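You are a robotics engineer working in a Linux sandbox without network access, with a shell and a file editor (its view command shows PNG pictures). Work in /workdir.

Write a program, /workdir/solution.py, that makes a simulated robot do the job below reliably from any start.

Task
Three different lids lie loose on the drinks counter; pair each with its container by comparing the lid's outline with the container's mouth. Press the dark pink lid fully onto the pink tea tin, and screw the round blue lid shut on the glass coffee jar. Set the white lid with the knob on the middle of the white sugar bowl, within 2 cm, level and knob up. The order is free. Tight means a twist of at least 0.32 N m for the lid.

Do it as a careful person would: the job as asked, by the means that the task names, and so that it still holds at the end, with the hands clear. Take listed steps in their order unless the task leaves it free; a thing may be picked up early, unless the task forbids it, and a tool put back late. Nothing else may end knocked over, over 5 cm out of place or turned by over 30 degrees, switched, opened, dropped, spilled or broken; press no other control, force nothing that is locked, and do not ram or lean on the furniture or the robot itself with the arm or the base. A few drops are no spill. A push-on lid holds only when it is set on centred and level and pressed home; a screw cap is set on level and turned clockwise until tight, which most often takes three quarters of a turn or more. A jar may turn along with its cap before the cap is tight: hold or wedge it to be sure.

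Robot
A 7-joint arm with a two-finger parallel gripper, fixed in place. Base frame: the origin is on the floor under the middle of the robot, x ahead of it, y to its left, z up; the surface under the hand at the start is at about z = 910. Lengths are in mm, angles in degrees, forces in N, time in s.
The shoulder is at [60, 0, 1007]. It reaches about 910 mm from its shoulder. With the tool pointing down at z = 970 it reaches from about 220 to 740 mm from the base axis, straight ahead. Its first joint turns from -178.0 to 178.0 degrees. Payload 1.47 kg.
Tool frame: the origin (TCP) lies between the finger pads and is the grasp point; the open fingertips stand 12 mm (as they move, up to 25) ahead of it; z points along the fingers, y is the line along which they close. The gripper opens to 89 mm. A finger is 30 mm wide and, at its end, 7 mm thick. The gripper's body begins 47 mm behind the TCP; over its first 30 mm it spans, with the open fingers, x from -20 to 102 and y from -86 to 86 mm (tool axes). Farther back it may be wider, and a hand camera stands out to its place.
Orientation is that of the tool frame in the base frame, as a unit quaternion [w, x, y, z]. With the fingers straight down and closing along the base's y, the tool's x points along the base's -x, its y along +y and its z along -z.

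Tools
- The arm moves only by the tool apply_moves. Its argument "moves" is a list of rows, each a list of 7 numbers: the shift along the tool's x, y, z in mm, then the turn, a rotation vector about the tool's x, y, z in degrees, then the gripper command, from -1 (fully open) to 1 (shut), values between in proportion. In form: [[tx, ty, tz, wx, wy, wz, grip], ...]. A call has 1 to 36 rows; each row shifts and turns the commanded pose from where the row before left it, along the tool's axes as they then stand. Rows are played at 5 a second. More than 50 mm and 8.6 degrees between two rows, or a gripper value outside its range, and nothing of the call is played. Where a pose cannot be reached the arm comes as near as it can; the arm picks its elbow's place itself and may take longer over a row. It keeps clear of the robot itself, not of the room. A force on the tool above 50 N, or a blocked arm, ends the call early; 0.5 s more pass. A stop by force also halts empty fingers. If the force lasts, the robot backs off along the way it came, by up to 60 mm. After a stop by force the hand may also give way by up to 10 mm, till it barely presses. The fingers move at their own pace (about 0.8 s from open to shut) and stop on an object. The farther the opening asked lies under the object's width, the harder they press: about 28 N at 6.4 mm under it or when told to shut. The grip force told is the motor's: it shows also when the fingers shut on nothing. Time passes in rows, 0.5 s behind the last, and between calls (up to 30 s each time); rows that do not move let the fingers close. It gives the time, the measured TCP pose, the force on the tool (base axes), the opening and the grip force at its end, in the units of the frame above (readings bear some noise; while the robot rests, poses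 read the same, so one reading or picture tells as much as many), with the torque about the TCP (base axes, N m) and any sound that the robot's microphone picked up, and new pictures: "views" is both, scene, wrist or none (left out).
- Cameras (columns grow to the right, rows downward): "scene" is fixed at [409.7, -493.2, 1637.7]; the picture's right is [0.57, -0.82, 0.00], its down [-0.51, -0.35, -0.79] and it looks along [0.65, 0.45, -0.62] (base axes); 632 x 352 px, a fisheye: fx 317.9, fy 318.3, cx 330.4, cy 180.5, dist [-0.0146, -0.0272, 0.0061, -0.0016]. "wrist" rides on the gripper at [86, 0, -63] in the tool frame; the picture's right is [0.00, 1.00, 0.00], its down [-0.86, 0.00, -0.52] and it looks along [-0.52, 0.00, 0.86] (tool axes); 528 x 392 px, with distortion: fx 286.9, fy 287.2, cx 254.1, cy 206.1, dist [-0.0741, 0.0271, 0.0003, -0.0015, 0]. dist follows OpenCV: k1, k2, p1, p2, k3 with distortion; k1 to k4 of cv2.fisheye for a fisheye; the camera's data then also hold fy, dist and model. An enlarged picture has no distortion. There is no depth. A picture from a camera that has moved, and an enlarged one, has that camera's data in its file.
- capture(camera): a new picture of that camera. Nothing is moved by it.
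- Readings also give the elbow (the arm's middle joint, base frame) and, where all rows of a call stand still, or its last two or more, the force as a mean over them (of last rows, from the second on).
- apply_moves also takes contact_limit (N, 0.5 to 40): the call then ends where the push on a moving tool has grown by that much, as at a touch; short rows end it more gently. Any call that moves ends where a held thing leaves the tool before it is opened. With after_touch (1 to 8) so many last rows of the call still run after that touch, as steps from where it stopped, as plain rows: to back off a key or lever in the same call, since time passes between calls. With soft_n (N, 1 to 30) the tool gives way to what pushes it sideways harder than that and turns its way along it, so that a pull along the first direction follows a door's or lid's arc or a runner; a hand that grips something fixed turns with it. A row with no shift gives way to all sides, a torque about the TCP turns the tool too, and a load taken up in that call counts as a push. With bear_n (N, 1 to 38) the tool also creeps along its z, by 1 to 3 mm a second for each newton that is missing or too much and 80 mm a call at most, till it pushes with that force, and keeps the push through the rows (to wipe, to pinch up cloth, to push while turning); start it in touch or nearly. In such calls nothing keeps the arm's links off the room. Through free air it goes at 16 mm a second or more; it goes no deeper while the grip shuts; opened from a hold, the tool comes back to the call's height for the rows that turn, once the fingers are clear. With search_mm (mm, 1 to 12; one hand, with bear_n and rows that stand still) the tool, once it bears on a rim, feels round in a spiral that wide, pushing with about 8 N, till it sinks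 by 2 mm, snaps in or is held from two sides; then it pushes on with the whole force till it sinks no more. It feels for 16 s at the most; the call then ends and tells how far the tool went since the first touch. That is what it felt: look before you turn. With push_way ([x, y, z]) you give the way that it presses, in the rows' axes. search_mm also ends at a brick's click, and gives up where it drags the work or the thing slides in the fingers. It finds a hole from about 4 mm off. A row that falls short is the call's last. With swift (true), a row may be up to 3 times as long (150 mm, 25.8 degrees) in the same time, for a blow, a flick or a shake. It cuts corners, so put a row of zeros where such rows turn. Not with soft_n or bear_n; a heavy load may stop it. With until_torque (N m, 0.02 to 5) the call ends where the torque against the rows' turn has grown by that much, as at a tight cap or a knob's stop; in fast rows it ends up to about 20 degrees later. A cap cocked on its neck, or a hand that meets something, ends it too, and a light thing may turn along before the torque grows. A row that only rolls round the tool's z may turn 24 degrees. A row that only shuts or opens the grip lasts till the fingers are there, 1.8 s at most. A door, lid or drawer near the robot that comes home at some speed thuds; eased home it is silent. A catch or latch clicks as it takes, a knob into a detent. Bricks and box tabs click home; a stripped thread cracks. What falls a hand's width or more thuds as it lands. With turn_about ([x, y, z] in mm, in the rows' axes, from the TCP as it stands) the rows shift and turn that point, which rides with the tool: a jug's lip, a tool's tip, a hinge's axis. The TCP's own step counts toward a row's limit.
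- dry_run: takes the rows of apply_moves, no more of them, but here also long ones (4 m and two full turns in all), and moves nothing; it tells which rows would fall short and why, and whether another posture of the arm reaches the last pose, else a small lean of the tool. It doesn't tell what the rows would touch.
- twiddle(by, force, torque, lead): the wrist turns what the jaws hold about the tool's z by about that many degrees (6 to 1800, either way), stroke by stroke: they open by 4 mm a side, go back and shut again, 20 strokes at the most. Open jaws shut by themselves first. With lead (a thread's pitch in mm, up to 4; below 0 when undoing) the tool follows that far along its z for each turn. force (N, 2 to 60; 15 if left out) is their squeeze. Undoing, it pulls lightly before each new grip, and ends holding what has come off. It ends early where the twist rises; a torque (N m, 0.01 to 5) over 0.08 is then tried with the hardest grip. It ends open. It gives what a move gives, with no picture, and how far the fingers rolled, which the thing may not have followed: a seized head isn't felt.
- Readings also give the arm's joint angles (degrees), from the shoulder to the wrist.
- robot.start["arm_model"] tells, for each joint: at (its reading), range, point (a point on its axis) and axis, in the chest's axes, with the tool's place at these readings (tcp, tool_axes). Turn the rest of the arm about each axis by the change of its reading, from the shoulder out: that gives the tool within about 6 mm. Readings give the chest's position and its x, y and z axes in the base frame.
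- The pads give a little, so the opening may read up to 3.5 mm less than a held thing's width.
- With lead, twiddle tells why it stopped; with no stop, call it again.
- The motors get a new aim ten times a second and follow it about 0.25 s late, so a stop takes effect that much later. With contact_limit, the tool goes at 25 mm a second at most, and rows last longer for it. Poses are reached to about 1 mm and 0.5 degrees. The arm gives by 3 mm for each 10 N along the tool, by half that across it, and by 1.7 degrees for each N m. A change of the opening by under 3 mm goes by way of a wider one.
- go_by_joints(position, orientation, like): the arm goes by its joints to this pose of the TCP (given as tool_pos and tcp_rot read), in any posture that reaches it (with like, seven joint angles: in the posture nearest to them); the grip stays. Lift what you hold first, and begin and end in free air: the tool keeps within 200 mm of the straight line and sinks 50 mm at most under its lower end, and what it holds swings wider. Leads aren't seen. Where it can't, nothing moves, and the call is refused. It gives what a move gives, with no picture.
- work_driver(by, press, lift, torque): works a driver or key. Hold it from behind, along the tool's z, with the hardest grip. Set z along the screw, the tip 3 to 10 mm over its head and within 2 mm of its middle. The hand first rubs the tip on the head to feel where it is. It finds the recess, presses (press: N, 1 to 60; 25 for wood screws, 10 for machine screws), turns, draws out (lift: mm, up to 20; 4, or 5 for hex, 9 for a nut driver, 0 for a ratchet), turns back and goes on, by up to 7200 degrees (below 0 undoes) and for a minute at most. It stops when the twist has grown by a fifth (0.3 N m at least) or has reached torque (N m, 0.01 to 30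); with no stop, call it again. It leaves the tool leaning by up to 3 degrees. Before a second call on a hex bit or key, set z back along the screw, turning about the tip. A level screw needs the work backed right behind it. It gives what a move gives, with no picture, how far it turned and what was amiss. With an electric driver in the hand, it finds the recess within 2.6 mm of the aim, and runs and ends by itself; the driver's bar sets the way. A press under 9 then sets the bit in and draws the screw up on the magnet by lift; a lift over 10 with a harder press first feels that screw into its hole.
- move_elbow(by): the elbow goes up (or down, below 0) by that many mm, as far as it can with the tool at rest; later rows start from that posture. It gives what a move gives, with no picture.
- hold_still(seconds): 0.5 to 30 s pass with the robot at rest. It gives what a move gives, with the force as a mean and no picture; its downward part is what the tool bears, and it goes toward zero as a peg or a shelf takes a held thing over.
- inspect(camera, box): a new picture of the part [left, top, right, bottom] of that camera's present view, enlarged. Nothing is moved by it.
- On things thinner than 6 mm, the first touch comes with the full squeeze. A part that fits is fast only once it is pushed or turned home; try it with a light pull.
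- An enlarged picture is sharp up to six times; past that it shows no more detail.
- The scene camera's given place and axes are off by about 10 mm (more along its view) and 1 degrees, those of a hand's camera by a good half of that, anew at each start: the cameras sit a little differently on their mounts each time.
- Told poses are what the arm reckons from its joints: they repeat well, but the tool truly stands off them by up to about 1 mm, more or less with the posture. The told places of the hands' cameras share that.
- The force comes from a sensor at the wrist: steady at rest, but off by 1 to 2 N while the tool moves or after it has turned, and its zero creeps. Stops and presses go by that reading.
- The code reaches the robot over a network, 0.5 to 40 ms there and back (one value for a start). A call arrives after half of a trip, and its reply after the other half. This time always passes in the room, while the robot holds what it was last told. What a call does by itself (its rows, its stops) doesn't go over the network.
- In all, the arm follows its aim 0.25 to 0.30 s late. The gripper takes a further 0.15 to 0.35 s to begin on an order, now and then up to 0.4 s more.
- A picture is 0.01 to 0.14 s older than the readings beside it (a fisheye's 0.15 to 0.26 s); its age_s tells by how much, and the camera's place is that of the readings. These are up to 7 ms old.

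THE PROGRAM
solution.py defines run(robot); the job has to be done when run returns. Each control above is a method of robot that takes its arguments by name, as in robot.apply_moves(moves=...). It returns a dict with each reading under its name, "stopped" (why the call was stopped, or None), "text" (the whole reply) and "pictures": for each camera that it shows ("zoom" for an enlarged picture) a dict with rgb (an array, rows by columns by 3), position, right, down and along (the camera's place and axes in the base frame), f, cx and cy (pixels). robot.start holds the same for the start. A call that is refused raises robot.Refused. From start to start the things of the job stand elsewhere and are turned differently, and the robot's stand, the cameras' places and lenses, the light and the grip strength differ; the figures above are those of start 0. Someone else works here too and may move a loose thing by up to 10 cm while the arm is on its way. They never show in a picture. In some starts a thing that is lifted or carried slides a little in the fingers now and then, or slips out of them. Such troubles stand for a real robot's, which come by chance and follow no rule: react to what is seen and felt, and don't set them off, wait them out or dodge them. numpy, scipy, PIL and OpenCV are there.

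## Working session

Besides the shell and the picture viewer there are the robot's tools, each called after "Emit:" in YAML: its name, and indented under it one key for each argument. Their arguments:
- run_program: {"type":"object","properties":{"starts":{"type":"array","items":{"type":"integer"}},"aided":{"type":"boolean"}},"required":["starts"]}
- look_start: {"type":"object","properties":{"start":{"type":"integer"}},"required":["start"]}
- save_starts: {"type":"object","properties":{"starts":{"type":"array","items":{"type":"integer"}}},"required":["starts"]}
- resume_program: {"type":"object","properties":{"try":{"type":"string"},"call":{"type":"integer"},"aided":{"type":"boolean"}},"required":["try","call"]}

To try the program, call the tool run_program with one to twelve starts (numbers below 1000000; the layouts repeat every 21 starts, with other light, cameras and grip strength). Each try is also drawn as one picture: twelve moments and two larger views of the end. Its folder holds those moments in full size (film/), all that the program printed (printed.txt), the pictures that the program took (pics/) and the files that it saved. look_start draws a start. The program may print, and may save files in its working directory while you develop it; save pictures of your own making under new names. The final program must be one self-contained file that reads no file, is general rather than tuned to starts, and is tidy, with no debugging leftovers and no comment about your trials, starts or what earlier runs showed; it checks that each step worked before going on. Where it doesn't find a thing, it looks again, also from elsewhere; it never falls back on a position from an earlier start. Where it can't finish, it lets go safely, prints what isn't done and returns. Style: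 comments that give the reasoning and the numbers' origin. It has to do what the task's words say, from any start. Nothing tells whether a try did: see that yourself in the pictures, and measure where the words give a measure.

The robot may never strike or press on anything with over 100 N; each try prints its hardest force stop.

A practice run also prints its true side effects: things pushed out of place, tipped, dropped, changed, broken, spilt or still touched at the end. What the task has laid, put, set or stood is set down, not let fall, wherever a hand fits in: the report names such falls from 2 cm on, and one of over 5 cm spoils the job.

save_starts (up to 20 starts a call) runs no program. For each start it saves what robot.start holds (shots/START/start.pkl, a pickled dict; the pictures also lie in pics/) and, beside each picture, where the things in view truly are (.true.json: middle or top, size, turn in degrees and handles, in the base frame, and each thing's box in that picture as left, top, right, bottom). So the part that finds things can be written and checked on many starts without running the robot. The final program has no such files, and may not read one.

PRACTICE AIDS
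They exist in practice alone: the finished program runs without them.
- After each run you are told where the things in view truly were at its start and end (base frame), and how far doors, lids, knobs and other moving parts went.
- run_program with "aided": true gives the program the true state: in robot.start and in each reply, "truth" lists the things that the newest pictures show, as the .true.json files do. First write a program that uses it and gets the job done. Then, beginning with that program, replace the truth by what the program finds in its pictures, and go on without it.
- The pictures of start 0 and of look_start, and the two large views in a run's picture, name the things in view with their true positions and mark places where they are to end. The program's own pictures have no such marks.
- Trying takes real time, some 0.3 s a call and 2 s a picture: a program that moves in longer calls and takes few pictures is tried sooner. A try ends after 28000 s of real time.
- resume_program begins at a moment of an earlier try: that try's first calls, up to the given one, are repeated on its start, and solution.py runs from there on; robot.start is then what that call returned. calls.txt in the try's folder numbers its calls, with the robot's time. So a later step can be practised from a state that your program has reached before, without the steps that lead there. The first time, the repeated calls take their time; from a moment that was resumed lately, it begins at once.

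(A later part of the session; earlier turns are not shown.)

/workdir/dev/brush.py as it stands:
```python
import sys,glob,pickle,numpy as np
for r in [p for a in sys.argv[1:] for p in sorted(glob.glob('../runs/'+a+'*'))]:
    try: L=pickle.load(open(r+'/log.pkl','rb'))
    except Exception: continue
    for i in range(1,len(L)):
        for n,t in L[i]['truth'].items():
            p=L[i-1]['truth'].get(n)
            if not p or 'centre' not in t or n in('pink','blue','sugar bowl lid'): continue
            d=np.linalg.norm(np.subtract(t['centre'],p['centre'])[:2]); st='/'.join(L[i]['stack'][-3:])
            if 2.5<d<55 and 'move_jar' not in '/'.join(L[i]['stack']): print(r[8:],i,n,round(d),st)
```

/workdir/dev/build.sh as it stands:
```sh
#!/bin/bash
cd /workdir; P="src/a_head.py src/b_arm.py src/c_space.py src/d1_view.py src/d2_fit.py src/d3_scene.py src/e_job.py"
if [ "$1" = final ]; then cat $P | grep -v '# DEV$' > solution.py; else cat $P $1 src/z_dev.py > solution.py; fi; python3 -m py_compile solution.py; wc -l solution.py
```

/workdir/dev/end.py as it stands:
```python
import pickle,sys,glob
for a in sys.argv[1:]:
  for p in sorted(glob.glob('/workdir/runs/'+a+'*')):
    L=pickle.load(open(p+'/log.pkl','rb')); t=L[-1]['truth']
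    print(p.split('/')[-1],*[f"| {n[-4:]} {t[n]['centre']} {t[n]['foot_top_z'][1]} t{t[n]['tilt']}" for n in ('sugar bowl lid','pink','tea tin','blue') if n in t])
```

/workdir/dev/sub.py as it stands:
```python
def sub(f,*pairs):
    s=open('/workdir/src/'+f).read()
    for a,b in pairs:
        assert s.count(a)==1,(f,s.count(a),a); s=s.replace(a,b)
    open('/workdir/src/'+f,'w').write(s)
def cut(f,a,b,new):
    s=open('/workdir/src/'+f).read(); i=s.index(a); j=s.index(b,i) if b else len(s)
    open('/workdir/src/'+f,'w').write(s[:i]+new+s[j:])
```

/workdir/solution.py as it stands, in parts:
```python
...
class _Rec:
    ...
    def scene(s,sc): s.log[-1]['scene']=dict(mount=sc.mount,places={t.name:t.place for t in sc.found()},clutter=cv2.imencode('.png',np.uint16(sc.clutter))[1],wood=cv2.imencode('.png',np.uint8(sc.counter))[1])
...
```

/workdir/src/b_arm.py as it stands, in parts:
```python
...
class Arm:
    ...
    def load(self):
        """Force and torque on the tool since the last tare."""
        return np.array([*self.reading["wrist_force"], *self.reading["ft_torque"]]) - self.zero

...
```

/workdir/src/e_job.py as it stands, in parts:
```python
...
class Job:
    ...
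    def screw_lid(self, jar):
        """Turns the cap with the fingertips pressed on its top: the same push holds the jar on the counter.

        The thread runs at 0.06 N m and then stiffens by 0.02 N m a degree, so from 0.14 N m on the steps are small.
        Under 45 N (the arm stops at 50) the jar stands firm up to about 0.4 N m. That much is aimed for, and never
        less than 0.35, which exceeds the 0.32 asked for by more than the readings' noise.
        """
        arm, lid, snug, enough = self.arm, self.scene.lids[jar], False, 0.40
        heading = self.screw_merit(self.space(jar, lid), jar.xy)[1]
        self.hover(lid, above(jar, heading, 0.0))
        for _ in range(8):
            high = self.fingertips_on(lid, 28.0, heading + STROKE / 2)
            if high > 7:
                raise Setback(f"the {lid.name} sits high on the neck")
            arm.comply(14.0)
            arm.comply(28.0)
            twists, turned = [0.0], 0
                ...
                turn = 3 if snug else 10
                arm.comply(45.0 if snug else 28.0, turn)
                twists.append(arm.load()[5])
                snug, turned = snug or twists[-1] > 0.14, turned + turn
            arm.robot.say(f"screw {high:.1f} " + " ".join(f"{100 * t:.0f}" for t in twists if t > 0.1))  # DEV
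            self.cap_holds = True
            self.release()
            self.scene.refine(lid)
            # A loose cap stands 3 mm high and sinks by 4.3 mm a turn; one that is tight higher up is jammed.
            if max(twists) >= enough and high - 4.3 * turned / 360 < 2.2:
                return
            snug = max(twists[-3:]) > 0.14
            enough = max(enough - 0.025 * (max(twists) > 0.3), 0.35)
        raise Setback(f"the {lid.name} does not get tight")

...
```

Emit:
run_program:
  starts: [102,103,104,105,106,107,108,109,110,111,112,2007]
  aided: true

```text
start 102: the program ran to its end; ended at 457 s after 294 calls; force stops 0; side effects: none; picture: runs/041_start102/film.png
truly, at the start (base frame, mm): tea tin middle [25.0, -707.0, 966.0], turned 171.0 degrees; sugar bowl lid middle [417.0, -335.0, 928.0], turned 175.0 degrees; sugar bowl middle [291.0, -565.0, 942.0], turned -47.0 degrees; coffee jar middle [439.0, -511.0, 991.0], turned -68.0 degrees; lid middle [297.0, -360.0, 923.0], turned 0.0 degrees; lid middle [157.0, -400.0, 919.0], turned 0.0 degrees
truly, at the end (base frame, mm): tea tin middle [25.0, -707.0, 966.0], turned 171.0 degrees; sugar bowl lid middle [292.0, -565.0, 986.0], turned 121.0 degrees; sugar bowl middle [291.0, -565.0, 942.0], turned -47.0 degrees; coffee jar middle [441.0, -510.0, 991.0], turned -76.0 degrees
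truly, parts that move: kitchen scale tare button slides from 0 (shut) to 2 (open) mm: -0 at the start, -0 to -0 on the way, -0 at the end; left drinks counter cupboard door turns from 0 (shut) to 94 (open) degrees: 0 at the start, 0 to 0 on the way, 0 at the end
sink white lid 0.4; sink pink lid 1.2; press 2.5 -6/20 snap; sink blue lid 3.7; screw 3.7 ; screw 2.1 ; screw 1.0 13 21 30 37 47; Setback: the coffee jar touched something or slipped on its way
@243; cpu 84

start 103: the program ran to its end; ended at 418 s after 257 calls; force stops 0; side effects: none; picture: runs/041_start103/film.png
truly, at the start (base frame, mm): tea tin middle [574.0, 249.0, 966.0], turned -116.0 degrees; sugar bowl lid middle [220.0, 370.0, 928.0], turned 16.0 degrees; sugar bowl middle [369.0, 331.0, 942.0], turned -80.0 degrees; coffee jar middle [566.0, 489.0, 991.0], turned -145.0 degrees; paper cup middle [121.0, 473.0, 965.0], turned -25.0 degrees; lid middle [305.0, 204.0, 923.0], turned 135.0 degrees; water jug middle [403.0, 558.0, 1015.0], turned -65.0 degrees
truly, at the end (base frame, mm): tea tin middle [573.0, 248.0, 966.0], turned -116.0 degrees; sugar bowl lid middle [371.0, 332.0, 986.0], turned -2.0 degrees; sugar bowl middle [370.0, 332.0, 942.0], turned -79.0 degrees; coffee jar middle [565.0, 489.0, 991.0], turned -154.0 degrees; kitchen scale tare button middle [593.0, -50.0, 929.0], slid to -0.0 (shut 0.0, open 2.0)
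truly, parts that move: kitchen scale tare button slides from 0 (shut) to 2 (open) mm: -0 at the start, -0 to -0 on the way, -0 at the end
sink white lid 0.0; sink pink lid 0.1; press 2.5 38/0 snap; sink blue lid 4.0; screw 3.4 ; screw 2.3 ; screw 0.7 14 24 30 40 42; cpu 75

start 104: the program ran to its end; ended at 431 s after 255 calls; force stops 0; side effects: none; picture: runs/041_start104/film.png
truly, at the start (base frame, mm): tea tin middle [659.0, 345.0, 966.0], turned 79.0 degrees; sugar bowl lid middle [145.0, 414.0, 928.0], turned 179.0 degrees; sugar bowl middle [472.0, 354.0, 942.0], turned 23.0 degrees; coffee jar middle [617.0, 571.0, 991.0], turned 151.0 degrees; lid middle [247.0, 262.0, 923.0], turned 135.0 degrees; lid middle [375.0, 191.0, 919.0], turned 135.0 degrees; kitchen scale middle [544.0, 120.0, 919.0], turned -45.0 degrees; kitchen scale tare button middle [523.0, 21.0, 929.0], slid to -0.0 (shut 0.0, open 2.0)
truly, at the end (base frame, mm): tea tin middle [659.0, 347.0, 966.0], turned 79.0 degrees; sugar bowl lid middle [472.0, 354.0, 986.0], turned 142.0 degrees; sugar bowl middle [472.0, 354.0, 942.0], turned 23.0 degrees; coffee jar middle [620.0, 570.0, 991.0], turned 143.0 degrees; kitchen scale tare button middle [523.0, 21.0, 929.0], slid to -0.0 (shut 0.0, open 2.0)
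truly, parts that move: kitchen scale tare button slides from 0 (shut) to 2 (open) mm: -0 at the start, -0 to -0 on the way, -0 at the end; third wall cupboard cupboard door turns from 0 (shut) to 94 (open) degrees: 0 at the start, 0 to 0 on the way, 0 at the end
sink white lid 0.7; sink pink lid 1.8; press 2.4 -40/20 snap; sink blue lid 4.1; screw 3.4 ; screw 2.3 ; screw 0.8 13 22 37 30 45; cpu 72

start 105: the program ran to its end; ended at 427 s after 254 calls; force stops 0; side effects: none; picture: runs/041_start105/film.png
truly, at the start (base frame, mm): tea tin middle [422.0, 469.0, 966.0], turned 110.0 degrees; sugar bowl lid middle [124.0, 409.0, 928.0], turned 164.0 degrees; sugar bowl middle [344.0, 320.0, 942.0], turned -46.0 degrees; coffee jar middle [568.0, 521.0, 991.0], turned 40.0 degrees; kitchen scale tare button middle [523.0, 21.0, 929.0], slid to -0.0 (shut 0.0, open 2.0); lid middle [305.0, 192.0, 919.0], turned 135.0 degrees; kitchen scale middle [544.0, 120.0, 919.0], turned -45.0 degrees; lid middle [178.0, 263.0, 923.0], turned 135.0 degrees
truly, at the end (base frame, mm): tea tin middle [422.0, 469.0, 966.0], turned 110.0 degrees; sugar bowl lid middle [344.0, 320.0, 986.0], turned 123.0 degrees; sugar bowl middle [344.0, 320.0, 942.0], turned -46.0 degrees; coffee jar middle [571.0, 522.0, 991.0], turned 31.0 degrees; kitchen scale tare button middle [523.0, 21.0, 929.0], slid to -0.0 (shut 0.0, open 2.0)
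truly, parts that move: kitchen scale tare button slides from 0 (shut) to 2 (open) mm: -0 at the start, -0 to -0 on the way, -0 at the end; third wall cupboard cupboard door turns from 0 (shut) to 94 (open) degrees: 0 at the start, 0 to 0 on the way, 0 at the end
sink white lid -0.4; sink pink lid 1.1; press 1.5 -32/10 snap; sink blue lid 2.6; screw 2.5 ; screw 1.1 ; screw -0.2 29 32 41 45; cpu 73

start 106: the program ran to its end; ended at 402 s after 261 calls; force stops 0; side effects: none; picture: runs/041_start106/film.png
truly, at the start (base frame, mm): tea tin middle [711.0, 388.0, 966.0], turned -167.0 degrees; sugar bowl lid middle [305.0, 382.0, 928.0], turned 134.0 degrees; sugar bowl middle [226.0, 279.0, 942.0], turned 173.0 degrees; coffee jar middle [544.0, 192.0, 991.0], turned -30.0 degrees; lid middle [353.0, 156.0, 923.0], turned 135.0 degrees; lid middle [480.0, 86.0, 919.0], turned 135.0 degrees
truly, at the end (base frame, mm): tea tin middle [710.0, 389.0, 966.0], turned -167.0 degrees; sugar bowl lid middle [226.0, 279.0, 986.0], turned 165.0 degrees; sugar bowl middle [226.0, 279.0, 942.0], turned 173.0 degrees; coffee jar middle [543.0, 190.0, 991.0], turned -33.0 degrees; lid middle [543.0, 190.0, 1064.0], turned -134.0 degrees
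truly, parts that move: second wall cupboard cupboard door turns from 0 (shut) to 94 (open) degrees: 0 at the start, 0 to 0 on the way, 0 at the end; spray bottle trigger turns from 0 (shut) to 20 (open) degrees: -0 at the start, -0 to -0 on the way, -0 at the end; kitchen scale tare button slides from 0 (shut) to 2 (open) mm: -0 at the start, -0 to -0 on the way, -0 at the end; left drinks counter cupboard door turns from 0 (shut) to 94 (open) degrees: 0 at the start, 0 to 0 on the way, 0 at the end
Setback: stopped in row 3: the held thing left the tool; the commanded pose is now the measured one
@42; sink pink lid 2.0; press 2.2 -17/30 snap; sink blue lid 3.1; screw 3.4 ; screw 2.2 ; screw 0.6 20 20 33 34 43; examine white lid 1.00 tilt 0 foot 0.0; sink white lid 0.0; cpu 75

start 107: the program ran to its end; ended at 439 s after 273 calls; force stops 0; side effects: none; picture: runs/041_start107/film.png
truly, at the start (base frame, mm): tea tin middle [523.0, 351.0, 966.0], turned -130.0 degrees; sugar bowl lid middle [180.0, 449.0, 928.0], turned -179.0 degrees; sugar bowl middle [325.0, 394.0, 942.0], turned 34.0 degrees; coffee jar middle [523.0, 614.0, 991.0], turned 11.0 degrees; lid middle [185.0, 269.0, 923.0], turned 135.0 degrees; lid middle [312.0, 199.0, 919.0], turned 135.0 degrees; water jug middle [283.0, 623.0, 1015.0], turned -65.0 degrees; paper cup middle [1.0, 538.0, 965.0], turned -25.0 degrees
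truly, at the end (base frame, mm): tea tin middle [522.0, 350.0, 966.0], turned -130.0 degrees; sugar bowl lid middle [325.0, 394.0, 986.0], turned 162.0 degrees; sugar bowl middle [325.0, 394.0, 942.0], turned 34.0 degrees; coffee jar middle [526.0, 616.0, 991.0], turned -3.0 degrees; kitchen scale tare button middle [523.0, 21.0, 929.0], slid to -0.0 (shut 0.0, open 2.0)
truly, parts that move: third wall cupboard cupboard door turns from 0 (shut) to 94 (open) degrees: 0 at the start, 0 to 0 on the way, 0 at the end; kitchen scale tare button slides from 0 (shut) to 2 (open) mm: -0 at the start, -0 to -0 on the way, -0 at the end; spray bottle trigger turns from 0 (shut) to 20 (open) degrees: -0 at the start, -0 to -0 on the way, -0 at the end
sink white lid -0.7; sink pink lid 0.5; press 1.8 14/0 snap; sink blue lid 2.5; screw 2.6 ; screw 1.4 ; screw 0.1 17 15 27 34 32 31 29; screw -0.2 29 45; cpu 69

start 108: the program ran to its end; ended at 480 s after 293 calls; force stops 0; side effects: none; picture: runs/041_start108/film.png
truly, at the start (base frame, mm): tea tin middle [718.0, 148.0, 966.0], turned -106.0 degrees; sugar bowl lid middle [284.0, 178.0, 928.0], turned -162.0 degrees; sugar bowl middle [417.0, 301.0, 942.0], turned 20.0 degrees; coffee jar middle [715.0, 411.0, 991.0], turned 138.0 degrees; paper cup middle [236.0, 358.0, 965.0], turned -25.0 degrees; sponge middle [332.0, 516.0, 926.0]; spray bottle trigger middle [434.0, 655.0, 1135.0], turned to -0.0 degrees (shut 0.0, open 20.0); water jug middle [519.0, 442.0, 1015.0], turned -65.0 degrees
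truly, at the end (base frame, mm): tea tin middle [718.0, 148.0, 966.0], turned -106.0 degrees; sugar bowl lid middle [418.0, 302.0, 986.0], turned 160.0 degrees; sugar bowl middle [417.0, 301.0, 942.0], turned 20.0 degrees; coffee jar middle [714.0, 410.0, 991.0], turned 129.0 degrees
truly, parts that move: spray bottle trigger turns from 0 (shut) to 20 (open) degrees: -0 at the start, -0 to -0 on the way, -0 at the end; second wall cupboard cupboard door turns from 0 (shut) to 94 (open) degrees: 0 at the start, 0 to 0 on the way, 0 at the end; kitchen scale tare button slides from 0 (shut) to 2 (open) mm: -0 at the start, -0 to -0 on the way, -0 at the end; left drinks counter cupboard door turns from 0 (shut) to 94 (open) degrees: 0 at the start, 0 to 0 on the way, 0 at the end
sink white lid -0.4; Setback: stopped in row 12: the held thing left the tool; the commanded pose is now the measured one
@74; sink blue lid 3.5; screw 3.0 ; screw 1.7 ; screw 0.3 13 26 27 36 39 43; examine pink lid 0.97 tilt 0 foot -3.5; sink pink lid 0.6; press 1.6 -28/20 snap; cpu 83

start 109: the program ran to its end; ended at 384 s after 235 calls; force stops 0; side effects: none; picture: runs/041_start109/film.png
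truly, at the start (base frame, mm): tea tin middle [488.0, 498.0, 966.0], turned -32.0 degrees; sugar bowl lid middle [132.0, 580.0, 928.0], turned 140.0 degrees; sugar bowl middle [29.0, 671.0, 942.0], turned 137.0 degrees; coffee jar middle [242.0, 658.0, 991.0], turned -144.0 degrees; lid middle [170.0, 396.0, 919.0], turned 135.0 degrees; lid middle [42.0, 467.0, 923.0], turned 135.0 degrees; kitchen scale middle [332.0, 332.0, 919.0], turned -45.0 degrees; kitchen scale tare button middle [310.0, 233.0, 929.0], slid to -0.0 (shut 0.0, open 2.0)
truly, at the end (base frame, mm): tea tin middle [489.0, 498.0, 966.0], turned -32.0 degrees; sugar bowl lid middle [30.0, 672.0, 986.0], turned 150.0 degrees; sugar bowl middle [29.0, 671.0, 942.0], turned 137.0 degrees; coffee jar middle [244.0, 660.0, 991.0], turned -156.0 degrees; lid middle [244.0, 660.0, 1064.0], turned -154.0 degrees; kitchen scale tare button middle [310.0, 233.0, 929.0], slid to -0.0 (shut 0.0, open 2.0); kitchen scale middle [332.0, 332.0, 919.0], turned -45.0 degrees
truly, parts that move: kitchen scale tare button slides from 0 (shut) to 2 (open) mm: -0 at the start, -0 to -0 on the way, -0 at the end; right wall cupboard cupboard door turns from 0 (shut) to 94 (open) degrees: 0 at the start, 0 to 0 on the way, 0 at the end; right drinks counter cupboard door turns from 0 (shut) to 94 (open) degrees: 0 at the start, 0 to 0 on the way, 0 at the end
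sink white lid 0.1; sink pink lid 0.7; press 1.3 8/10 snap; sink blue lid 3.1; screw 2.8 ; screw 1.5 ; screw -0.1 13 23 24 37 41 41 43; cpu 58

start 110: the program ran to its end; ended at 371 s after 247 calls; force stops 0; side effects: none; picture: runs/041_start110/film.png
truly, at the start (base frame, mm): tea tin middle [810.0, 116.0, 966.0], turned -76.0 degrees; sugar bowl lid middle [293.0, 175.0, 928.0], turned -176.0 degrees; sugar bowl middle [382.0, 274.0, 942.0], turned -125.0 degrees; coffee jar middle [575.0, 303.0, 991.0], turned 35.0 degrees; lid middle [352.0, 83.0, 923.0], turned 135.0 degrees; lid middle [479.0, 13.0, 919.0], turned 135.0 degrees
truly, at the end (base frame, mm): tea tin middle [810.0, 116.0, 966.0], turned -76.0 degrees; sugar bowl lid middle [383.0, 274.0, 986.0], turned 98.0 degrees; sugar bowl middle [382.0, 274.0, 942.0], turned -125.0 degrees; coffee jar middle [575.0, 304.0, 991.0], turned 28.0 degrees
truly, parts that move: second wall cupboard cupboard door turns from 0 (shut) to 94 (open) degrees: 0 at the start, 0 to 0 on the way, 0 at the end; spray bottle trigger turns from 0 (shut) to 20 (open) degrees: -0 at the start, -0 to -0 on the way, -0 at the end; kitchen scale tare button slides from 0 (shut) to 2 (open) mm: -0 at the start, -0 to -0 on the way, -0 at the end
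sink white lid -1.2; sink pink lid -2.9; press -1.2 6/30 snap; sink blue lid 20.3; F-0 cop[-30.  -3.]; sink blue lid 1.4; screw 1.1 12 12 12 13 12 13 11 13 14 16 15 19 19 12 18 17; screw -0.2 ; screw -0.8 11 11 21; screw -1.9 20 30 35 41 41 45; cpu 58

start 111: the program ran to its end; ended at 471 s after 284 calls; force stops 0; side effects: none; picture: runs/041_start111/film.png
truly, at the start (base frame, mm): tea tin middle [483.0, 431.0, 966.0], turned -4.0 degrees; sugar bowl lid middle [144.0, 506.0, 928.0], turned -28.0 degrees; sugar bowl middle [210.0, 397.0, 942.0], turned -13.0 degrees; coffee jar middle [523.0, 551.0, 991.0], turned -140.0 degrees; lid middle [310.0, 197.0, 919.0], turned 135.0 degrees; lid middle [182.0, 267.0, 923.0], turned 135.0 degrees; kitchen scale middle [544.0, 120.0, 919.0], turned -45.0 degrees; kitchen scale tare button middle [523.0, 21.0, 929.0], slid to -0.0 (shut 0.0, open 2.0)
truly, at the end (base frame, mm): tea tin middle [482.0, 428.0, 966.0], turned -4.0 degrees; sugar bowl lid middle [118.0, 375.0, 986.0], turned -54.0 degrees; sugar bowl middle [118.0, 375.0, 942.0], turned -17.0 degrees; coffee jar middle [521.0, 548.0, 991.0], turned -148.0 degrees; kitchen scale tare button middle [523.0, 21.0, 929.0], slid to -0.0 (shut 0.0, open 2.0)
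truly, parts that move: kitchen scale tare button slides from 0 (shut) to 2 (open) mm: -0 at the start, -0 to -0 on the way, -0 at the end; third wall cupboard cupboard door turns from 0 (shut) to 94 (open) degrees: 0 at the start, 0 to 0 on the way, 0 at the end; spray bottle trigger turns from 0 (shut) to 20 (open) degrees: -0 at the start, -0 to -0 on the way, -0 at the end
Setback: the sugar bowl is not where it was
@30; sink pink lid 0.6; press 1.6 40/20 snap; sink blue lid 1.3; screw 2.7 11 11 12 11; screw 1.2 ; screw -0.1 13 24 38 36 45; sink white lid -0.5; cpu 82

start 112: the program ran to its end; ended at 420 s after 264 calls; force stops 0; side effects: none; picture: runs/041_start112/film.png
truly, at the start (base frame, mm): tea tin middle [582.0, 268.0, 966.0], turned -28.0 degrees; sugar bowl lid middle [269.0, 213.0, 928.0], turned 91.0 degrees; sugar bowl middle [395.0, 291.0, 942.0], turned 141.0 degrees; coffee jar middle [726.0, 295.0, 991.0], turned -93.0 degrees; lid middle [418.0, 91.0, 923.0], turned 135.0 degrees; lid middle [545.0, 21.0, 919.0], turned 135.0 degrees
truly, at the end (base frame, mm): tea tin middle [582.0, 268.0, 966.0], turned -28.0 degrees; sugar bowl lid middle [395.0, 291.0, 986.0], turned 71.0 degrees; sugar bowl middle [395.0, 291.0, 942.0], turned 141.0 degrees; coffee jar middle [729.0, 295.0, 991.0], turned -110.0 degrees
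truly, parts that move: second wall cupboard cupboard door turns from 0 (shut) to 94 (open) degrees: 0 at the start, 0 to 0 on the way, 0 at the end; spray bottle trigger turns from 0 (shut) to 20 (open) degrees: -0 at the start, -0 to -0 on the way, -0 at the end; kitchen scale tare button slides from 0 (shut) to 2 (open) mm: -0 at the start, -0 to -0 on the way, -0 at the end
sink white lid 0.2; sink pink lid 13.9; F7 cop[-33.  23.]; sink pink lid 0.2; press 2.3 36/0 snap; sink blue lid 24.1; F-0 cop[ -7. -23.]; sink blue lid 3.8; screw 3.4 ; screw 2.2 ; screw 0.8 12 33 37 41 25 41 40 37 43; cpu 70

start 2007: the program ran to its end; ended at 417 s after 252 calls; force stops 0; side effects: none; picture: runs/041_start2007/film.png
truly, at the start (base frame, mm): tea tin middle [549.0, -248.0, 966.0], turned -17.0 degrees; sugar bowl lid middle [645.0, 93.0, 928.0], turned -39.0 degrees; sugar bowl middle [698.0, -15.0, 942.0], turned -112.0 degrees; coffee jar middle [688.0, -395.0, 991.0], turned 137.0 degrees; lid middle [540.0, -31.0, 923.0], turned 45.0 degrees; lid middle [469.0, -158.0, 919.0], turned 45.0 degrees
truly, at the end (base frame, mm): tea tin middle [547.0, -247.0, 966.0], turned -17.0 degrees; sugar bowl lid middle [698.0, -14.0, 986.0], turned -128.0 degrees; sugar bowl middle [698.0, -15.0, 942.0], turned -112.0 degrees; coffee jar middle [691.0, -395.0, 991.0], turned 135.0 degrees; kitchen scale tare button middle [233.0, -310.0, 929.0], slid to -0.0 (shut 0.0, open 2.0); kitchen scale middle [332.0, -332.0, 919.0], turned -135.0 degrees
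truly, parts that move: kitchen scale tare button slides from 0 (shut) to 2 (open) mm: -0 at the start, -0 to -0 on the way, -0 at the end
sink white lid 1.4; sink pink lid 1.4; press 2.1 10/0 snap; sink blue lid 22.5; F7 cop[10. 30.]; sink blue lid 3.2; screw 3.1 ; screw 1.9 ; screw 0.6 15 22 32 38 42; cpu 69
```

```bash
cd /workdir/dev; python3 end.py 041; python3 brush.py 041; cd ..; python3 - <<'E'
import pickle
L=pickle.load(open('runs/041_start110/log.pkl','rb'))
for i,e in enumerate(L):
    if e.get('say'): print(i,e['say'])
E
```

```text
041_start102 |  lid [292.0, -565.0, 986.0] 1004.0 t0 | pink [25.0, -707.0, 1017.0] 1026.0 t0 |  tin [25.0, -707.0, 966.0] 1023.0 t0 | blue [441.0, -510.0, 1064.0] 1077.0 t0
041_start103 |  lid [371.0, 332.0, 986.0] 1004.0 t0 | pink [573.0, 248.0, 1017.0] 1026.0 t0 |  tin [573.0, 248.0, 966.0] 1023.0 t0 | blue [565.0, 489.0, 1064.0] 1077.0 t0
041_start104 |  lid [472.0, 354.0, 986.0] 1004.0 t0 | pink [659.0, 347.0, 1017.0] 1026.0 t0 |  tin [659.0, 347.0, 966.0] 1023.0 t0 | blue [620.0, 570.0, 1064.0] 1077.0 t0
041_start105 |  lid [344.0, 320.0, 986.0] 1004.0 t0 | pink [422.0, 469.0, 1017.0] 1026.0 t0 |  tin [422.0, 469.0, 966.0] 1023.0 t0 | blue [571.0, 522.0, 1064.0] 1077.0 t0
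041_start106 |  lid [226.0, 279.0, 986.0] 1004.0 t0 | pink [710.0, 389.0, 1017.0] 1026.0 t0 |  tin [710.0, 389.0, 966.0] 1023.0 t0 | blue [543.0, 190.0, 1064.0] 1077.0 t0
041_start107 |  lid [325.0, 394.0, 986.0] 1004.0 t0 | pink [522.0, 350.0, 1017.0] 1026.0 t0 |  tin [522.0, 350.0, 966.0] 1023.0 t0 | blue [526.0, 616.0, 1064.0] 1077.0 t0
041_start108 |  lid [418.0, 302.0, 986.0] 1004.0 t0 | pink [718.0, 148.0, 1017.0] 1026.0 t0 |  tin [718.0, 148.0, 966.0] 1023.0 t0 | blue [714.0, 410.0, 1064.0] 1077.0 t0
041_start109 |  lid [30.0, 672.0, 986.0] 1004.0 t0 | pink [489.0, 498.0, 1017.0] 1026.0 t0 |  tin [489.0, 498.0, 966.0] 1023.0 t0 | blue [244.0, 660.0, 1064.0] 1077.0 t0
041_start110 |  lid [383.0, 274.0, 986.0] 1004.0 t0 | pink [810.0, 116.0, 1017.0] 1026.0 t0 |  tin [810.0, 116.0, 966.0] 1023.0 t0 | blue [575.0, 304.0, 1064.0] 1077.0 t0
041_start111 |  lid [118.0, 375.0, 986.0] 1004.0 t0 | pink [482.0, 428.0, 1017.0] 1026.0 t0 |  tin [482.0, 428.0, 966.0] 1023.0 t0 | blue [521.0, 548.0, 1064.0] 1077.0 t0
041_start112 |  lid [395.0, 291.0, 986.0] 1004.0 t0 | pink [582.0, 268.0, 1017.0] 1026.0 t0 |  tin [582.0, 268.0, 966.0] 1023.0 t0 | blue [729.0, 295.0, 1064.0] 1077.0 t0
041_start2007 |  lid [698.0, -14.0, 986.0] 1004.0 t0 | pink [547.0, -247.0, 1017.0] 1026.0 t0 |  tin [547.0, -247.0, 966.0] 1023.0 t0 | blue [691.0, -395.0, 1064.0] 1077.0 t0
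041_start111 30 sugar bowl 27 run/let_go/tare
041_start112 151 coffee jar 3 sink/lower/move
45 ['sink white lid -1.2']
83 ['sink pink lid -2.9']
97 ['press -1.2 6/30 snap']
136 ['sink blue lid 20.3']
137 ['F-0 cop[-30.  -3.]']
138 ['sink blue lid 1.4']
164 ['screw 1.1 12 12 12 13 12 13 11 13 14 16 15 19 19 12 18 17']
184 ['screw -0.2 ']
209 ['screw -0.8 11 11 21']
227 ['screw -1.9 20 30 35 41 41 45']
```

View /workdir/runs/041_start110/film.png

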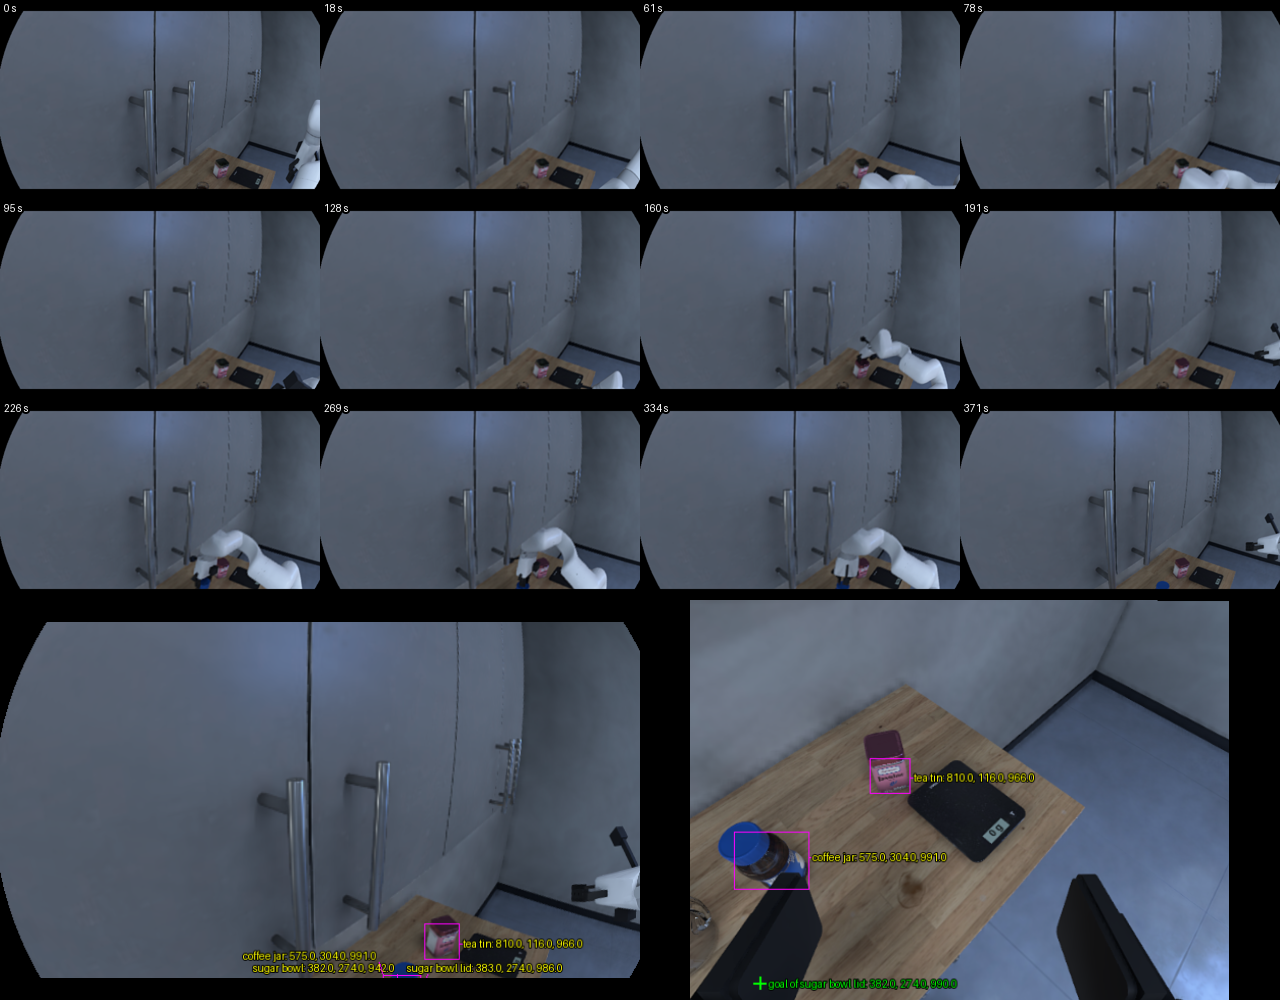

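```bash
cd /workdir; cat > /tmp/e.py <<'E'
import sys; sys.path.insert(0,'/workdir/dev')
from sub import *
sub('e_job.py',('''        arm, lid, snug, enough = self.arm, self.scene.lids[jar], False, 0.40
''','''        arm, lid = self.arm, self.scene.lids[jar]
        snug, enough, highest = False, 0.40, 0.0
'''),
('''            # A loose cap stands 3 mm high and sinks by 4.3 mm a turn; one that is tight higher up is jammed.
            if max(twists) >= enough and high - 4.3 * turned / 360 < 2.2:
''','''            # A loose cap stands 3 mm high and sinks by 4.3 mm a turn; one that is stiff before it has sunk is jammed.
            highest = max(highest, high)
            if max(twists) >= enough and (highest - high > 1.5 or high - 4.3 * turned / 360 < 2.2):
'''))
E
python3 /tmp/e.py; dev/build.sh final; awk 'length>120{print FILENAME": "FNR}' solution.py; grep -n -i "DEV\b\|truth\|pickle\|open(\|\.say\|\.tag(" solution.py
```

```text
1641 solution.py
1321:            if lid.place is not None and self.is_open(container):
1603:    def is_open(self, container):
1613:            if self.is_open(container) and count < ATTEMPTS:
1638:        if job.is_open(container):
```

Emit:
run_program:
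  starts: [113,114,115,116,117,118,119,120,121,122,123,124]

```text
start 113: the program ran to its end; ended at 429 s after 266 calls; force stops 0; side effects: none; picture: runs/042_start113/film.png
truly, at the start (base frame, mm): tea tin middle [445.0, 250.0, 966.0], turned 49.0 degrees; sugar bowl lid middle [124.0, 433.0, 928.0], turned 156.0 degrees; sugar bowl middle [371.0, 441.0, 942.0], turned 34.0 degrees; coffee jar middle [551.0, 439.0, 991.0], turned 164.0 degrees; lid middle [193.0, 278.0, 923.0], turned 135.0 degrees; paper cup middle [9.0, 547.0, 965.0], turned -25.0 degrees; lid middle [320.0, 207.0, 919.0], turned 135.0 degrees
truly, at the end (base frame, mm): tea tin middle [444.0, 249.0, 966.0], turned 49.0 degrees; sugar bowl lid middle [371.0, 442.0, 986.0], turned 129.0 degrees; sugar bowl middle [371.0, 441.0, 942.0], turned 34.0 degrees; coffee jar middle [550.0, 439.0, 991.0], turned 159.0 degrees; lid middle [444.0, 249.0, 1018.0], turned -131.0 degrees; kitchen scale tare button middle [523.0, 21.0, 929.0], slid to -0.0 (shut 0.0, open 2.0)
truly, parts that move: third wall cupboard cupboard door turns from 0 (shut) to 94 (open) degrees: 0 at the start, 0 to 0 on the way, 0 at the end; kitchen scale tare button slides from 0 (shut) to 2 (open) mm: -0 at the start, -0 to -0 on the way, -0 at the end

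start 114: the program ran to its end; ended at 498 s after 280 calls; force stops 0; side effects: none; picture: runs/042_start114/film.png
truly, at the start (base frame, mm): tea tin middle [687.0, 374.0, 966.0], turned 136.0 degrees; sugar bowl lid middle [289.0, 508.0, 928.0], turned -15.0 degrees; sugar bowl middle [430.0, 385.0, 942.0], turned -58.0 degrees; coffee jar middle [638.0, 540.0, 991.0], turned -163.0 degrees; lid middle [448.0, 194.0, 919.0], turned 135.0 degrees; lid middle [321.0, 264.0, 923.0], turned 135.0 degrees; kitchen scale tare button middle [593.0, -50.0, 929.0], slid to -0.0 (shut 0.0, open 2.0)
truly, at the end (base frame, mm): tea tin middle [686.0, 374.0, 966.0], turned 136.0 degrees; sugar bowl lid middle [518.0, 399.0, 986.0], turned -115.0 degrees; sugar bowl middle [518.0, 400.0, 942.0], turned -57.0 degrees; coffee jar middle [639.0, 538.0, 991.0], turned -164.0 degrees
truly, parts that move: kitchen scale tare button slides from 0 (shut) to 2 (open) mm: -0 at the start, -0 to -0 on the way, -0 at the end
Setback: the sugar bowl is not where it was

start 115: the program ran to its end; ended at 495 s after 282 calls; force stops 0; side effects: none; picture: runs/042_start115/film.png
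truly, at the start (base frame, mm): tea tin middle [597.0, 175.0, 966.0], turned -42.0 degrees; sugar bowl lid middle [282.0, 319.0, 928.0], turned -176.0 degrees; sugar bowl middle [505.0, 304.0, 942.0], turned 23.0 degrees; coffee jar middle [677.0, 298.0, 991.0], turned -52.0 degrees; paper cup middle [206.0, 458.0, 965.0], turned -25.0 degrees; lid middle [390.0, 190.0, 923.0], turned 135.0 degrees
truly, at the end (base frame, mm): tea tin middle [596.0, 175.0, 966.0], turned -41.0 degrees; sugar bowl lid middle [505.0, 305.0, 986.0], turned 167.0 degrees; sugar bowl middle [505.0, 304.0, 942.0], turned 23.0 degrees; coffee jar middle [673.0, 301.0, 991.0], turned -57.0 degrees; lid middle [596.0, 175.0, 1017.0], turned 139.0 degrees
truly, parts that move: kitchen scale tare button slides from 0 (shut) to 2 (open) mm: -0 at the start, -0 to -0 on the way, -0 at the end; left drinks counter cupboard door turns from 0 (shut) to 94 (open) degrees: 0 at the start, 0 to 0 on the way, 0 at the end
Setback: the coffee jar touched something or slipped on its way

start 116: the program ran to its end; ended at 458 s after 277 calls; force stops 0; side effects: none; picture: runs/042_start116/film.png
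truly, at the start (base frame, mm): tea tin middle [386.0, -598.0, 966.0], turned 3.0 degrees; sugar bowl lid middle [334.0, -159.0, 928.0], turned 69.0 degrees; sugar bowl middle [320.0, -440.0, 942.0], turned -162.0 degrees; coffee jar middle [598.0, -605.0, 991.0], turned 153.0 degrees; paper cup middle [536.0, -58.0, 965.0], turned -115.0 degrees; lid middle [267.0, -242.0, 923.0], turned 45.0 degrees; water jug middle [620.0, -341.0, 1015.0], turned -155.0 degrees; lid middle [196.0, -369.0, 919.0], turned 45.0 degrees
truly, at the end (base frame, mm): tea tin middle [386.0, -598.0, 966.0], turned 3.0 degrees; sugar bowl lid middle [319.0, -441.0, 986.0], turned -6.0 degrees; sugar bowl middle [320.0, -440.0, 942.0], turned -162.0 degrees; coffee jar middle [590.0, -594.0, 991.0], turned 141.0 degrees; kitchen scale tare button middle [20.0, -523.0, 929.0], slid to -0.0 (shut 0.0, open 2.0)
truly, parts that move: kitchen scale tare button slides from 0 (shut) to 2 (open) mm: -0 at the start, -0 to -0 on the way, -0 at the end; right drinks counter cupboard door turns from 0 (shut) to 94 (open) degrees: 0 at the start, 0 to 0 on the way, 0 at the end

start 117: the program ran to its end; ended at 446 s after 275 calls; force stops 0; side effects: none; picture: runs/042_start117/film.png
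truly, at the start (base frame, mm): tea tin middle [549.0, -248.0, 966.0], turned -17.0 degrees; sugar bowl lid middle [645.0, 93.0, 928.0], turned -39.0 degrees; sugar bowl middle [698.0, -15.0, 942.0], turned -112.0 degrees; coffee jar middle [688.0, -395.0, 991.0], turned 137.0 degrees; lid middle [540.0, -31.0, 923.0], turned 45.0 degrees
truly, at the end (base frame, mm): tea tin middle [548.0, -247.0, 966.0], turned -17.0 degrees; sugar bowl lid middle [698.0, -15.0, 986.0], turned -125.0 degrees; sugar bowl middle [699.0, -15.0, 942.0], turned -113.0 degrees; coffee jar middle [688.0, -393.0, 991.0], turned 128.0 degrees; kitchen scale tare button middle [233.0, -310.0, 929.0], slid to -0.0 (shut 0.0, open 2.0); kitchen scale middle [332.0, -332.0, 919.0], turned -135.0 degrees
truly, parts that move: kitchen scale tare button slides from 0 (shut) to 2 (open) mm: -0 at the start, -0 to -0 on the way, -0 at the end

start 118: the program ran to its end; ended at 456 s after 264 calls; force stops 0; side effects: none; picture: runs/042_start118/film.png
truly, at the start (base frame, mm): tea tin middle [646.0, 308.0, 966.0], turned 86.0 degrees; sugar bowl lid middle [182.0, 404.0, 928.0], turned -138.0 degrees; sugar bowl middle [469.0, 421.0, 942.0], turned 139.0 degrees; coffee jar middle [620.0, 527.0, 991.0], turned -62.0 degrees; lid middle [441.0, 186.0, 919.0], turned 135.0 degrees; kitchen scale tare button middle [593.0, -50.0, 929.0], slid to -0.0 (shut 0.0, open 2.0); kitchen scale middle [615.0, 49.0, 919.0], turned -45.0 degrees; lid middle [313.0, 257.0, 923.0], turned 135.0 degrees
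truly, at the end (base frame, mm): tea tin middle [645.0, 308.0, 966.0], turned 86.0 degrees; sugar bowl lid middle [470.0, 421.0, 986.0], turned -165.0 degrees; sugar bowl middle [469.0, 421.0, 942.0], turned 139.0 degrees; coffee jar middle [620.0, 526.0, 991.0], turned -71.0 degrees
truly, parts that move: kitchen scale tare button slides from 0 (shut) to 2 (open) mm: -0 at the start, -0 to -0 on the way, -0 at the end

start 119: the program ran to its end; ended at 420 s after 264 calls; force stops 0; side effects: none; picture: runs/042_start119/film.png
truly, at the start (base frame, mm): tea tin middle [634.0, 286.0, 966.0], turned 28.0 degrees; sugar bowl lid middle [221.0, 499.0, 928.0], turned 33.0 degrees; sugar bowl middle [327.0, 398.0, 942.0], turned -94.0 degrees; coffee jar middle [567.0, 382.0, 991.0], turned 7.0 degrees; lid middle [368.0, 197.0, 919.0], turned 135.0 degrees; lid middle [241.0, 268.0, 923.0], turned 135.0 degrees; kitchen scale tare button middle [523.0, 21.0, 929.0], slid to -0.0 (shut 0.0, open 2.0); kitchen scale middle [544.0, 120.0, 919.0], turned -45.0 degrees
truly, at the end (base frame, mm): tea tin middle [633.0, 286.0, 966.0], turned 29.0 degrees; sugar bowl lid middle [327.0, 399.0, 986.0], turned 2.0 degrees; sugar bowl middle [327.0, 398.0, 942.0], turned -94.0 degrees; coffee jar middle [569.0, 381.0, 991.0], turned 6.0 degrees; kitchen scale tare button middle [523.0, 21.0, 929.0], slid to -0.0 (shut 0.0, open 2.0)
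truly, parts that move: kitchen scale tare button slides from 0 (shut) to 2 (open) mm: -0 at the start, -0 to -0 on the way, -0 at the end

start 120: the program ran to its end; ended at 434 s after 253 calls; force stops 0; side effects: none; picture: runs/042_start120/film.png
truly, at the start (base frame, mm): tea tin middle [588.0, -351.0, 966.0], turned 58.0 degrees; sugar bowl lid middle [634.0, 92.0, 928.0], turned 52.0 degrees; sugar bowl middle [720.0, -246.0, 942.0], turned 117.0 degrees; coffee jar middle [712.0, -444.0, 991.0], turned -103.0 degrees; kitchen scale tare button middle [233.0, -310.0, 929.0], slid to -0.0 (shut 0.0, open 2.0); kitchen scale middle [332.0, -332.0, 919.0], turned -135.0 degrees
truly, at the end (base frame, mm): tea tin middle [588.0, -351.0, 966.0], turned 58.0 degrees; sugar bowl lid middle [720.0, -246.0, 986.0], turned 23.0 degrees; sugar bowl middle [720.0, -246.0, 942.0], turned 117.0 degrees; coffee jar middle [715.0, -447.0, 991.0], turned -117.0 degrees; kitchen scale tare button middle [233.0, -310.0, 929.0], slid to -0.0 (shut 0.0, open 2.0); kitchen scale middle [332.0, -332.0, 919.0], turned -135.0 degrees
truly, parts that move: kitchen scale tare button slides from 0 (shut) to 2 (open) mm: -0 at the start, -0 to -0 on the way, -0 at the end

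start 121: the program ran to its end; ended at 434 s after 258 calls; force stops 0; side effects: none; picture: runs/042_start121/film.png
truly, at the start (base frame, mm): tea tin middle [658.0, 308.0, 966.0], turned 43.0 degrees; sugar bowl lid middle [161.0, 479.0, 928.0], turned 134.0 degrees; sugar bowl middle [269.0, 332.0, 942.0], turned 20.0 degrees; coffee jar middle [477.0, 542.0, 991.0], turned -86.0 degrees; kitchen scale tare button middle [523.0, 21.0, 929.0], slid to -0.0 (shut 0.0, open 2.0); lid middle [303.0, 190.0, 919.0], turned 135.0 degrees; kitchen scale middle [544.0, 120.0, 919.0], turned -45.0 degrees; lid middle [176.0, 261.0, 923.0], turned 135.0 degrees
truly, at the end (base frame, mm): tea tin middle [657.0, 308.0, 966.0], turned 43.0 degrees; sugar bowl lid middle [269.0, 333.0, 986.0], turned 98.0 degrees; sugar bowl middle [269.0, 332.0, 942.0], turned 20.0 degrees; coffee jar middle [475.0, 544.0, 991.0], turned -88.0 degrees; kitchen scale tare button middle [523.0, 21.0, 929.0], slid to -0.0 (shut 0.0, open 2.0)
truly, parts that move: kitchen scale tare button slides from 0 (shut) to 2 (open) mm: -0 at the start, -0 to -0 on the way, -0 at the end; third wall cupboard cupboard door turns from 0 (shut) to 94 (open) degrees: 0 at the start, 0 to 0 on the way, 0 at the end; left drinks counter cupboard door turns from 0 (shut) to 94 (open) degrees: 0 at the start, 0 to 0 on the way, 0 at the end

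start 122: the program ran to its end; ended at 477 s after 282 calls; force stops 0; side effects: none; picture: runs/042_start122/film.png
truly, at the start (base frame, mm): tea tin middle [573.0, 221.0, 966.0], turned -172.0 degrees; sugar bowl lid middle [160.0, 297.0, 928.0], turned 8.0 degrees; sugar bowl middle [286.0, 392.0, 942.0], turned 76.0 degrees; coffee jar middle [616.0, 520.0, 991.0], turned -70.0 degrees; lid middle [258.0, 202.0, 923.0], turned 135.0 degrees; paper cup middle [74.0, 470.0, 965.0], turned -25.0 degrees; water jug middle [357.0, 555.0, 1015.0], turned -65.0 degrees; lid middle [385.0, 131.0, 919.0], turned 135.0 degrees
truly, at the end (base frame, mm): tea tin middle [573.0, 221.0, 966.0], turned -172.0 degrees; sugar bowl lid middle [272.0, 337.0, 986.0], turned -96.0 degrees; sugar bowl middle [271.0, 337.0, 942.0], turned 76.0 degrees; coffee jar middle [614.0, 522.0, 991.0], turned -80.0 degrees
truly, parts that move: kitchen scale tare button slides from 0 (shut) to 2 (open) mm: -0 at the start, -0 to -0 on the way, -0 at the end; spray bottle trigger turns from 0 (shut) to 20 (open) degrees: -0 at the start, -0 to -0 on the way, -0 at the end; left drinks counter cupboard door turns from 0 (shut) to 94 (open) degrees: 0 at the start, 0 to 0 on the way, 0 at the end
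Setback: the sugar bowl is not where it was

start 123: the program ran to its end; ended at 414 s after 266 calls; force stops 0; side effects: none; picture: runs/042_start123/film.png
truly, at the start (base frame, mm): tea tin middle [25.0, -707.0, 966.0], turned 171.0 degrees; sugar bowl lid middle [417.0, -335.0, 928.0], turned 175.0 degrees; sugar bowl middle [291.0, -565.0, 942.0], turned -47.0 degrees; coffee jar middle [439.0, -511.0, 991.0], turned -68.0 degrees; lid middle [297.0, -360.0, 923.0], turned 0.0 degrees; lid middle [157.0, -400.0, 919.0], turned 0.0 degrees
truly, at the end (base frame, mm): tea tin middle [25.0, -707.0, 966.0], turned 171.0 degrees; sugar bowl lid middle [291.0, -565.0, 986.0], turned 125.0 degrees; sugar bowl middle [291.0, -565.0, 942.0], turned -47.0 degrees; coffee jar middle [440.0, -511.0, 991.0], turned -75.0 degrees; kitchen scale tare button middle [-155.0, -384.0, 929.0], slid to -0.0 (shut 0.0, open 2.0)
truly, parts that move: kitchen scale tare button slides from 0 (shut) to 2 (open) mm: -0 at the start, -0 to -0 on the way, -0 at the end; left drinks counter cupboard door turns from 0 (shut) to 94 (open) degrees: 0 at the start, 0 to 0 on the way, 0 at the end

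start 124: the program ran to its end; ended at 567 s after 328 calls; force stops 0; side effects: none; picture: runs/042_start124/film.png
truly, at the start (base frame, mm): tea tin middle [574.0, 249.0, 966.0], turned -116.0 degrees; sugar bowl lid middle [220.0, 370.0, 928.0], turned 16.0 degrees; sugar bowl middle [369.0, 331.0, 942.0], turned -80.0 degrees; coffee jar middle [566.0, 489.0, 991.0], turned -145.0 degrees; lid middle [432.0, 134.0, 919.0], turned 135.0 degrees; lid middle [305.0, 204.0, 923.0], turned 135.0 degrees
truly, at the end (base frame, mm): tea tin middle [574.0, 248.0, 966.0], turned -116.0 degrees; sugar bowl lid middle [408.0, 414.0, 986.0], turned -117.0 degrees; sugar bowl middle [407.0, 413.0, 942.0], turned -80.0 degrees; coffee jar middle [568.0, 488.0, 991.0], turned -162.0 degrees
truly, parts that move: kitchen scale tare button slides from 0 (shut) to 2 (open) mm: -0 at the start, -0 to -0 on the way, -0 at the end
Setback: the sugar bowl is not where it was
Setback: the coffee jar touched something or slipped on its way
Setback: the coffee jar touched something or slipped on its way
```

```bash
cd /workdir; ls runs/042_start113; sed -n 75,135p runs/042_start113/calls.txt | cut -c1-200; python3 - <<'E'
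import pickle,glob
for r in sorted(glob.glob('runs/041*')):
    L=pickle.load(open(r+'/log.pkl','rb'))
    print(r[5:],' '.join(f"{e['reply']['wrist_force'][2]:.0f}N:{e['truth']['pink']['centre'][2]-1000:.0f}{'*' if 'snap' in str(e['reply'].get('heard','')) else ''}" for e in L if 'press_lid' in e['stack'] and 'wrist_force' in e['reply'] and e['stack'][-1] in('nudge','tare')))
E
```

```text
calls.txt
film
film.png
pics
printed.txt
solution.py
75 132.9 s apply_moves
76 134.5 s apply_moves
77 134.5 s capture
78 139.5 s apply_moves
79 139.5 s capture
80 140.5 s apply_moves
81 141.5 s apply_moves
82 143.9 s apply_moves
83 144.9 s hold_still
84 146.8 s apply_moves
85 147.8 s apply_moves
86 153.8 s apply_moves
87 153.8 s capture
88 154.8 s apply_moves
89 155.8 s apply_moves
90 156.8 s hold_still
91 159.7 s apply_moves
92 161.1 s apply_moves
93 162.6 s apply_moves
94 164.1 s apply_moves
95 164.1 s capture
96 165.1 s apply_moves
97 166.9 s apply_moves
98 167.9 s hold_still
99 169.7 s apply_moves
100 170.6 s apply_moves
101 172.2 s apply_moves
102 173.2 s apply_moves
103 174.2 s apply_moves
104 175.1 s apply_moves
105 176.1 s apply_moves
106 177.0 s apply_moves
107 178.8 s apply_moves
108 180.4 s apply_moves
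109 180.4 s capture
110 182.0 s apply_moves
111 184.8 s apply_moves
112 184.8 s capture
113 186.2 s apply_moves
114 186.2 s capture
115 187.7 s apply_moves
116 187.7 s capture
117 189.8 s apply_moves
118 189.8 s capture
119 194.6 s apply_moves
120 194.6 s capture
121 196.1 s apply_moves
122 196.1 s capture
123 197.7 s apply_moves
124 197.7 s capture
125 217.2 s apply_moves
126 219.7 s apply_moves
127 222.8 s apply_moves
128 222.8 s capture
129 223.8 s apply_moves
130 224.8 s apply_moves
131 226.9 s apply_moves
132 227.9 s hold_still
133 230.1 s apply_moves
134 231.4 s apply_moves
135 236.1 s apply_moves
041_start102 0N:18 8N:18 15N:17* 24N:17 28N:17 28N:17 14N:17 8N:17 0N:17
041_start103 0N:18 10N:18 18N:17* 29N:17 30N:17 30N:17 8N:17 0N:17
041_start104 0N:18 8N:18 16N:17* 26N:17 28N:17 29N:17 13N:17 6N:17 3N:17
041_start105 -0N:18 9N:18 19N:17* 25N:17 28N:17 30N:17 10N:17 5N:17 2N:17
041_start106 0N:18 7N:18 15N:17* 24N:17 26N:17 29N:17 16N:17 8N:17 5N:17 3N:17
041_start107 -0N:18 9N:18 18N:17* 28N:17 31N:17 28N:17 1N:17
041_start108 -1N:18 7N:18 16N:17* 25N:17 28N:17 28N:17 12N:17 6N:17 1N:17
041_start109 0N:18 8N:18 17N:17* 25N:17 28N:17 29N:17 12N:17 6N:17 3N:17
041_start110 -0N:18 6N:18 15N:17* 23N:17 27N:17 28N:17 15N:17 7N:17 4N:17 3N:17 1N:17
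041_start111 -0N:18 11N:18 19N:17* 29N:17 30N:17 30N:17 8N:17 1N:17
041_start112 0N:18 9N:18 19N:17* 28N:17 29N:17 29N:17 10N:17 3N:17
041_start2007 -0N:18 10N:18 20N:17* 26N:17 30N:17 29N:17 9N:17 0N:17
```

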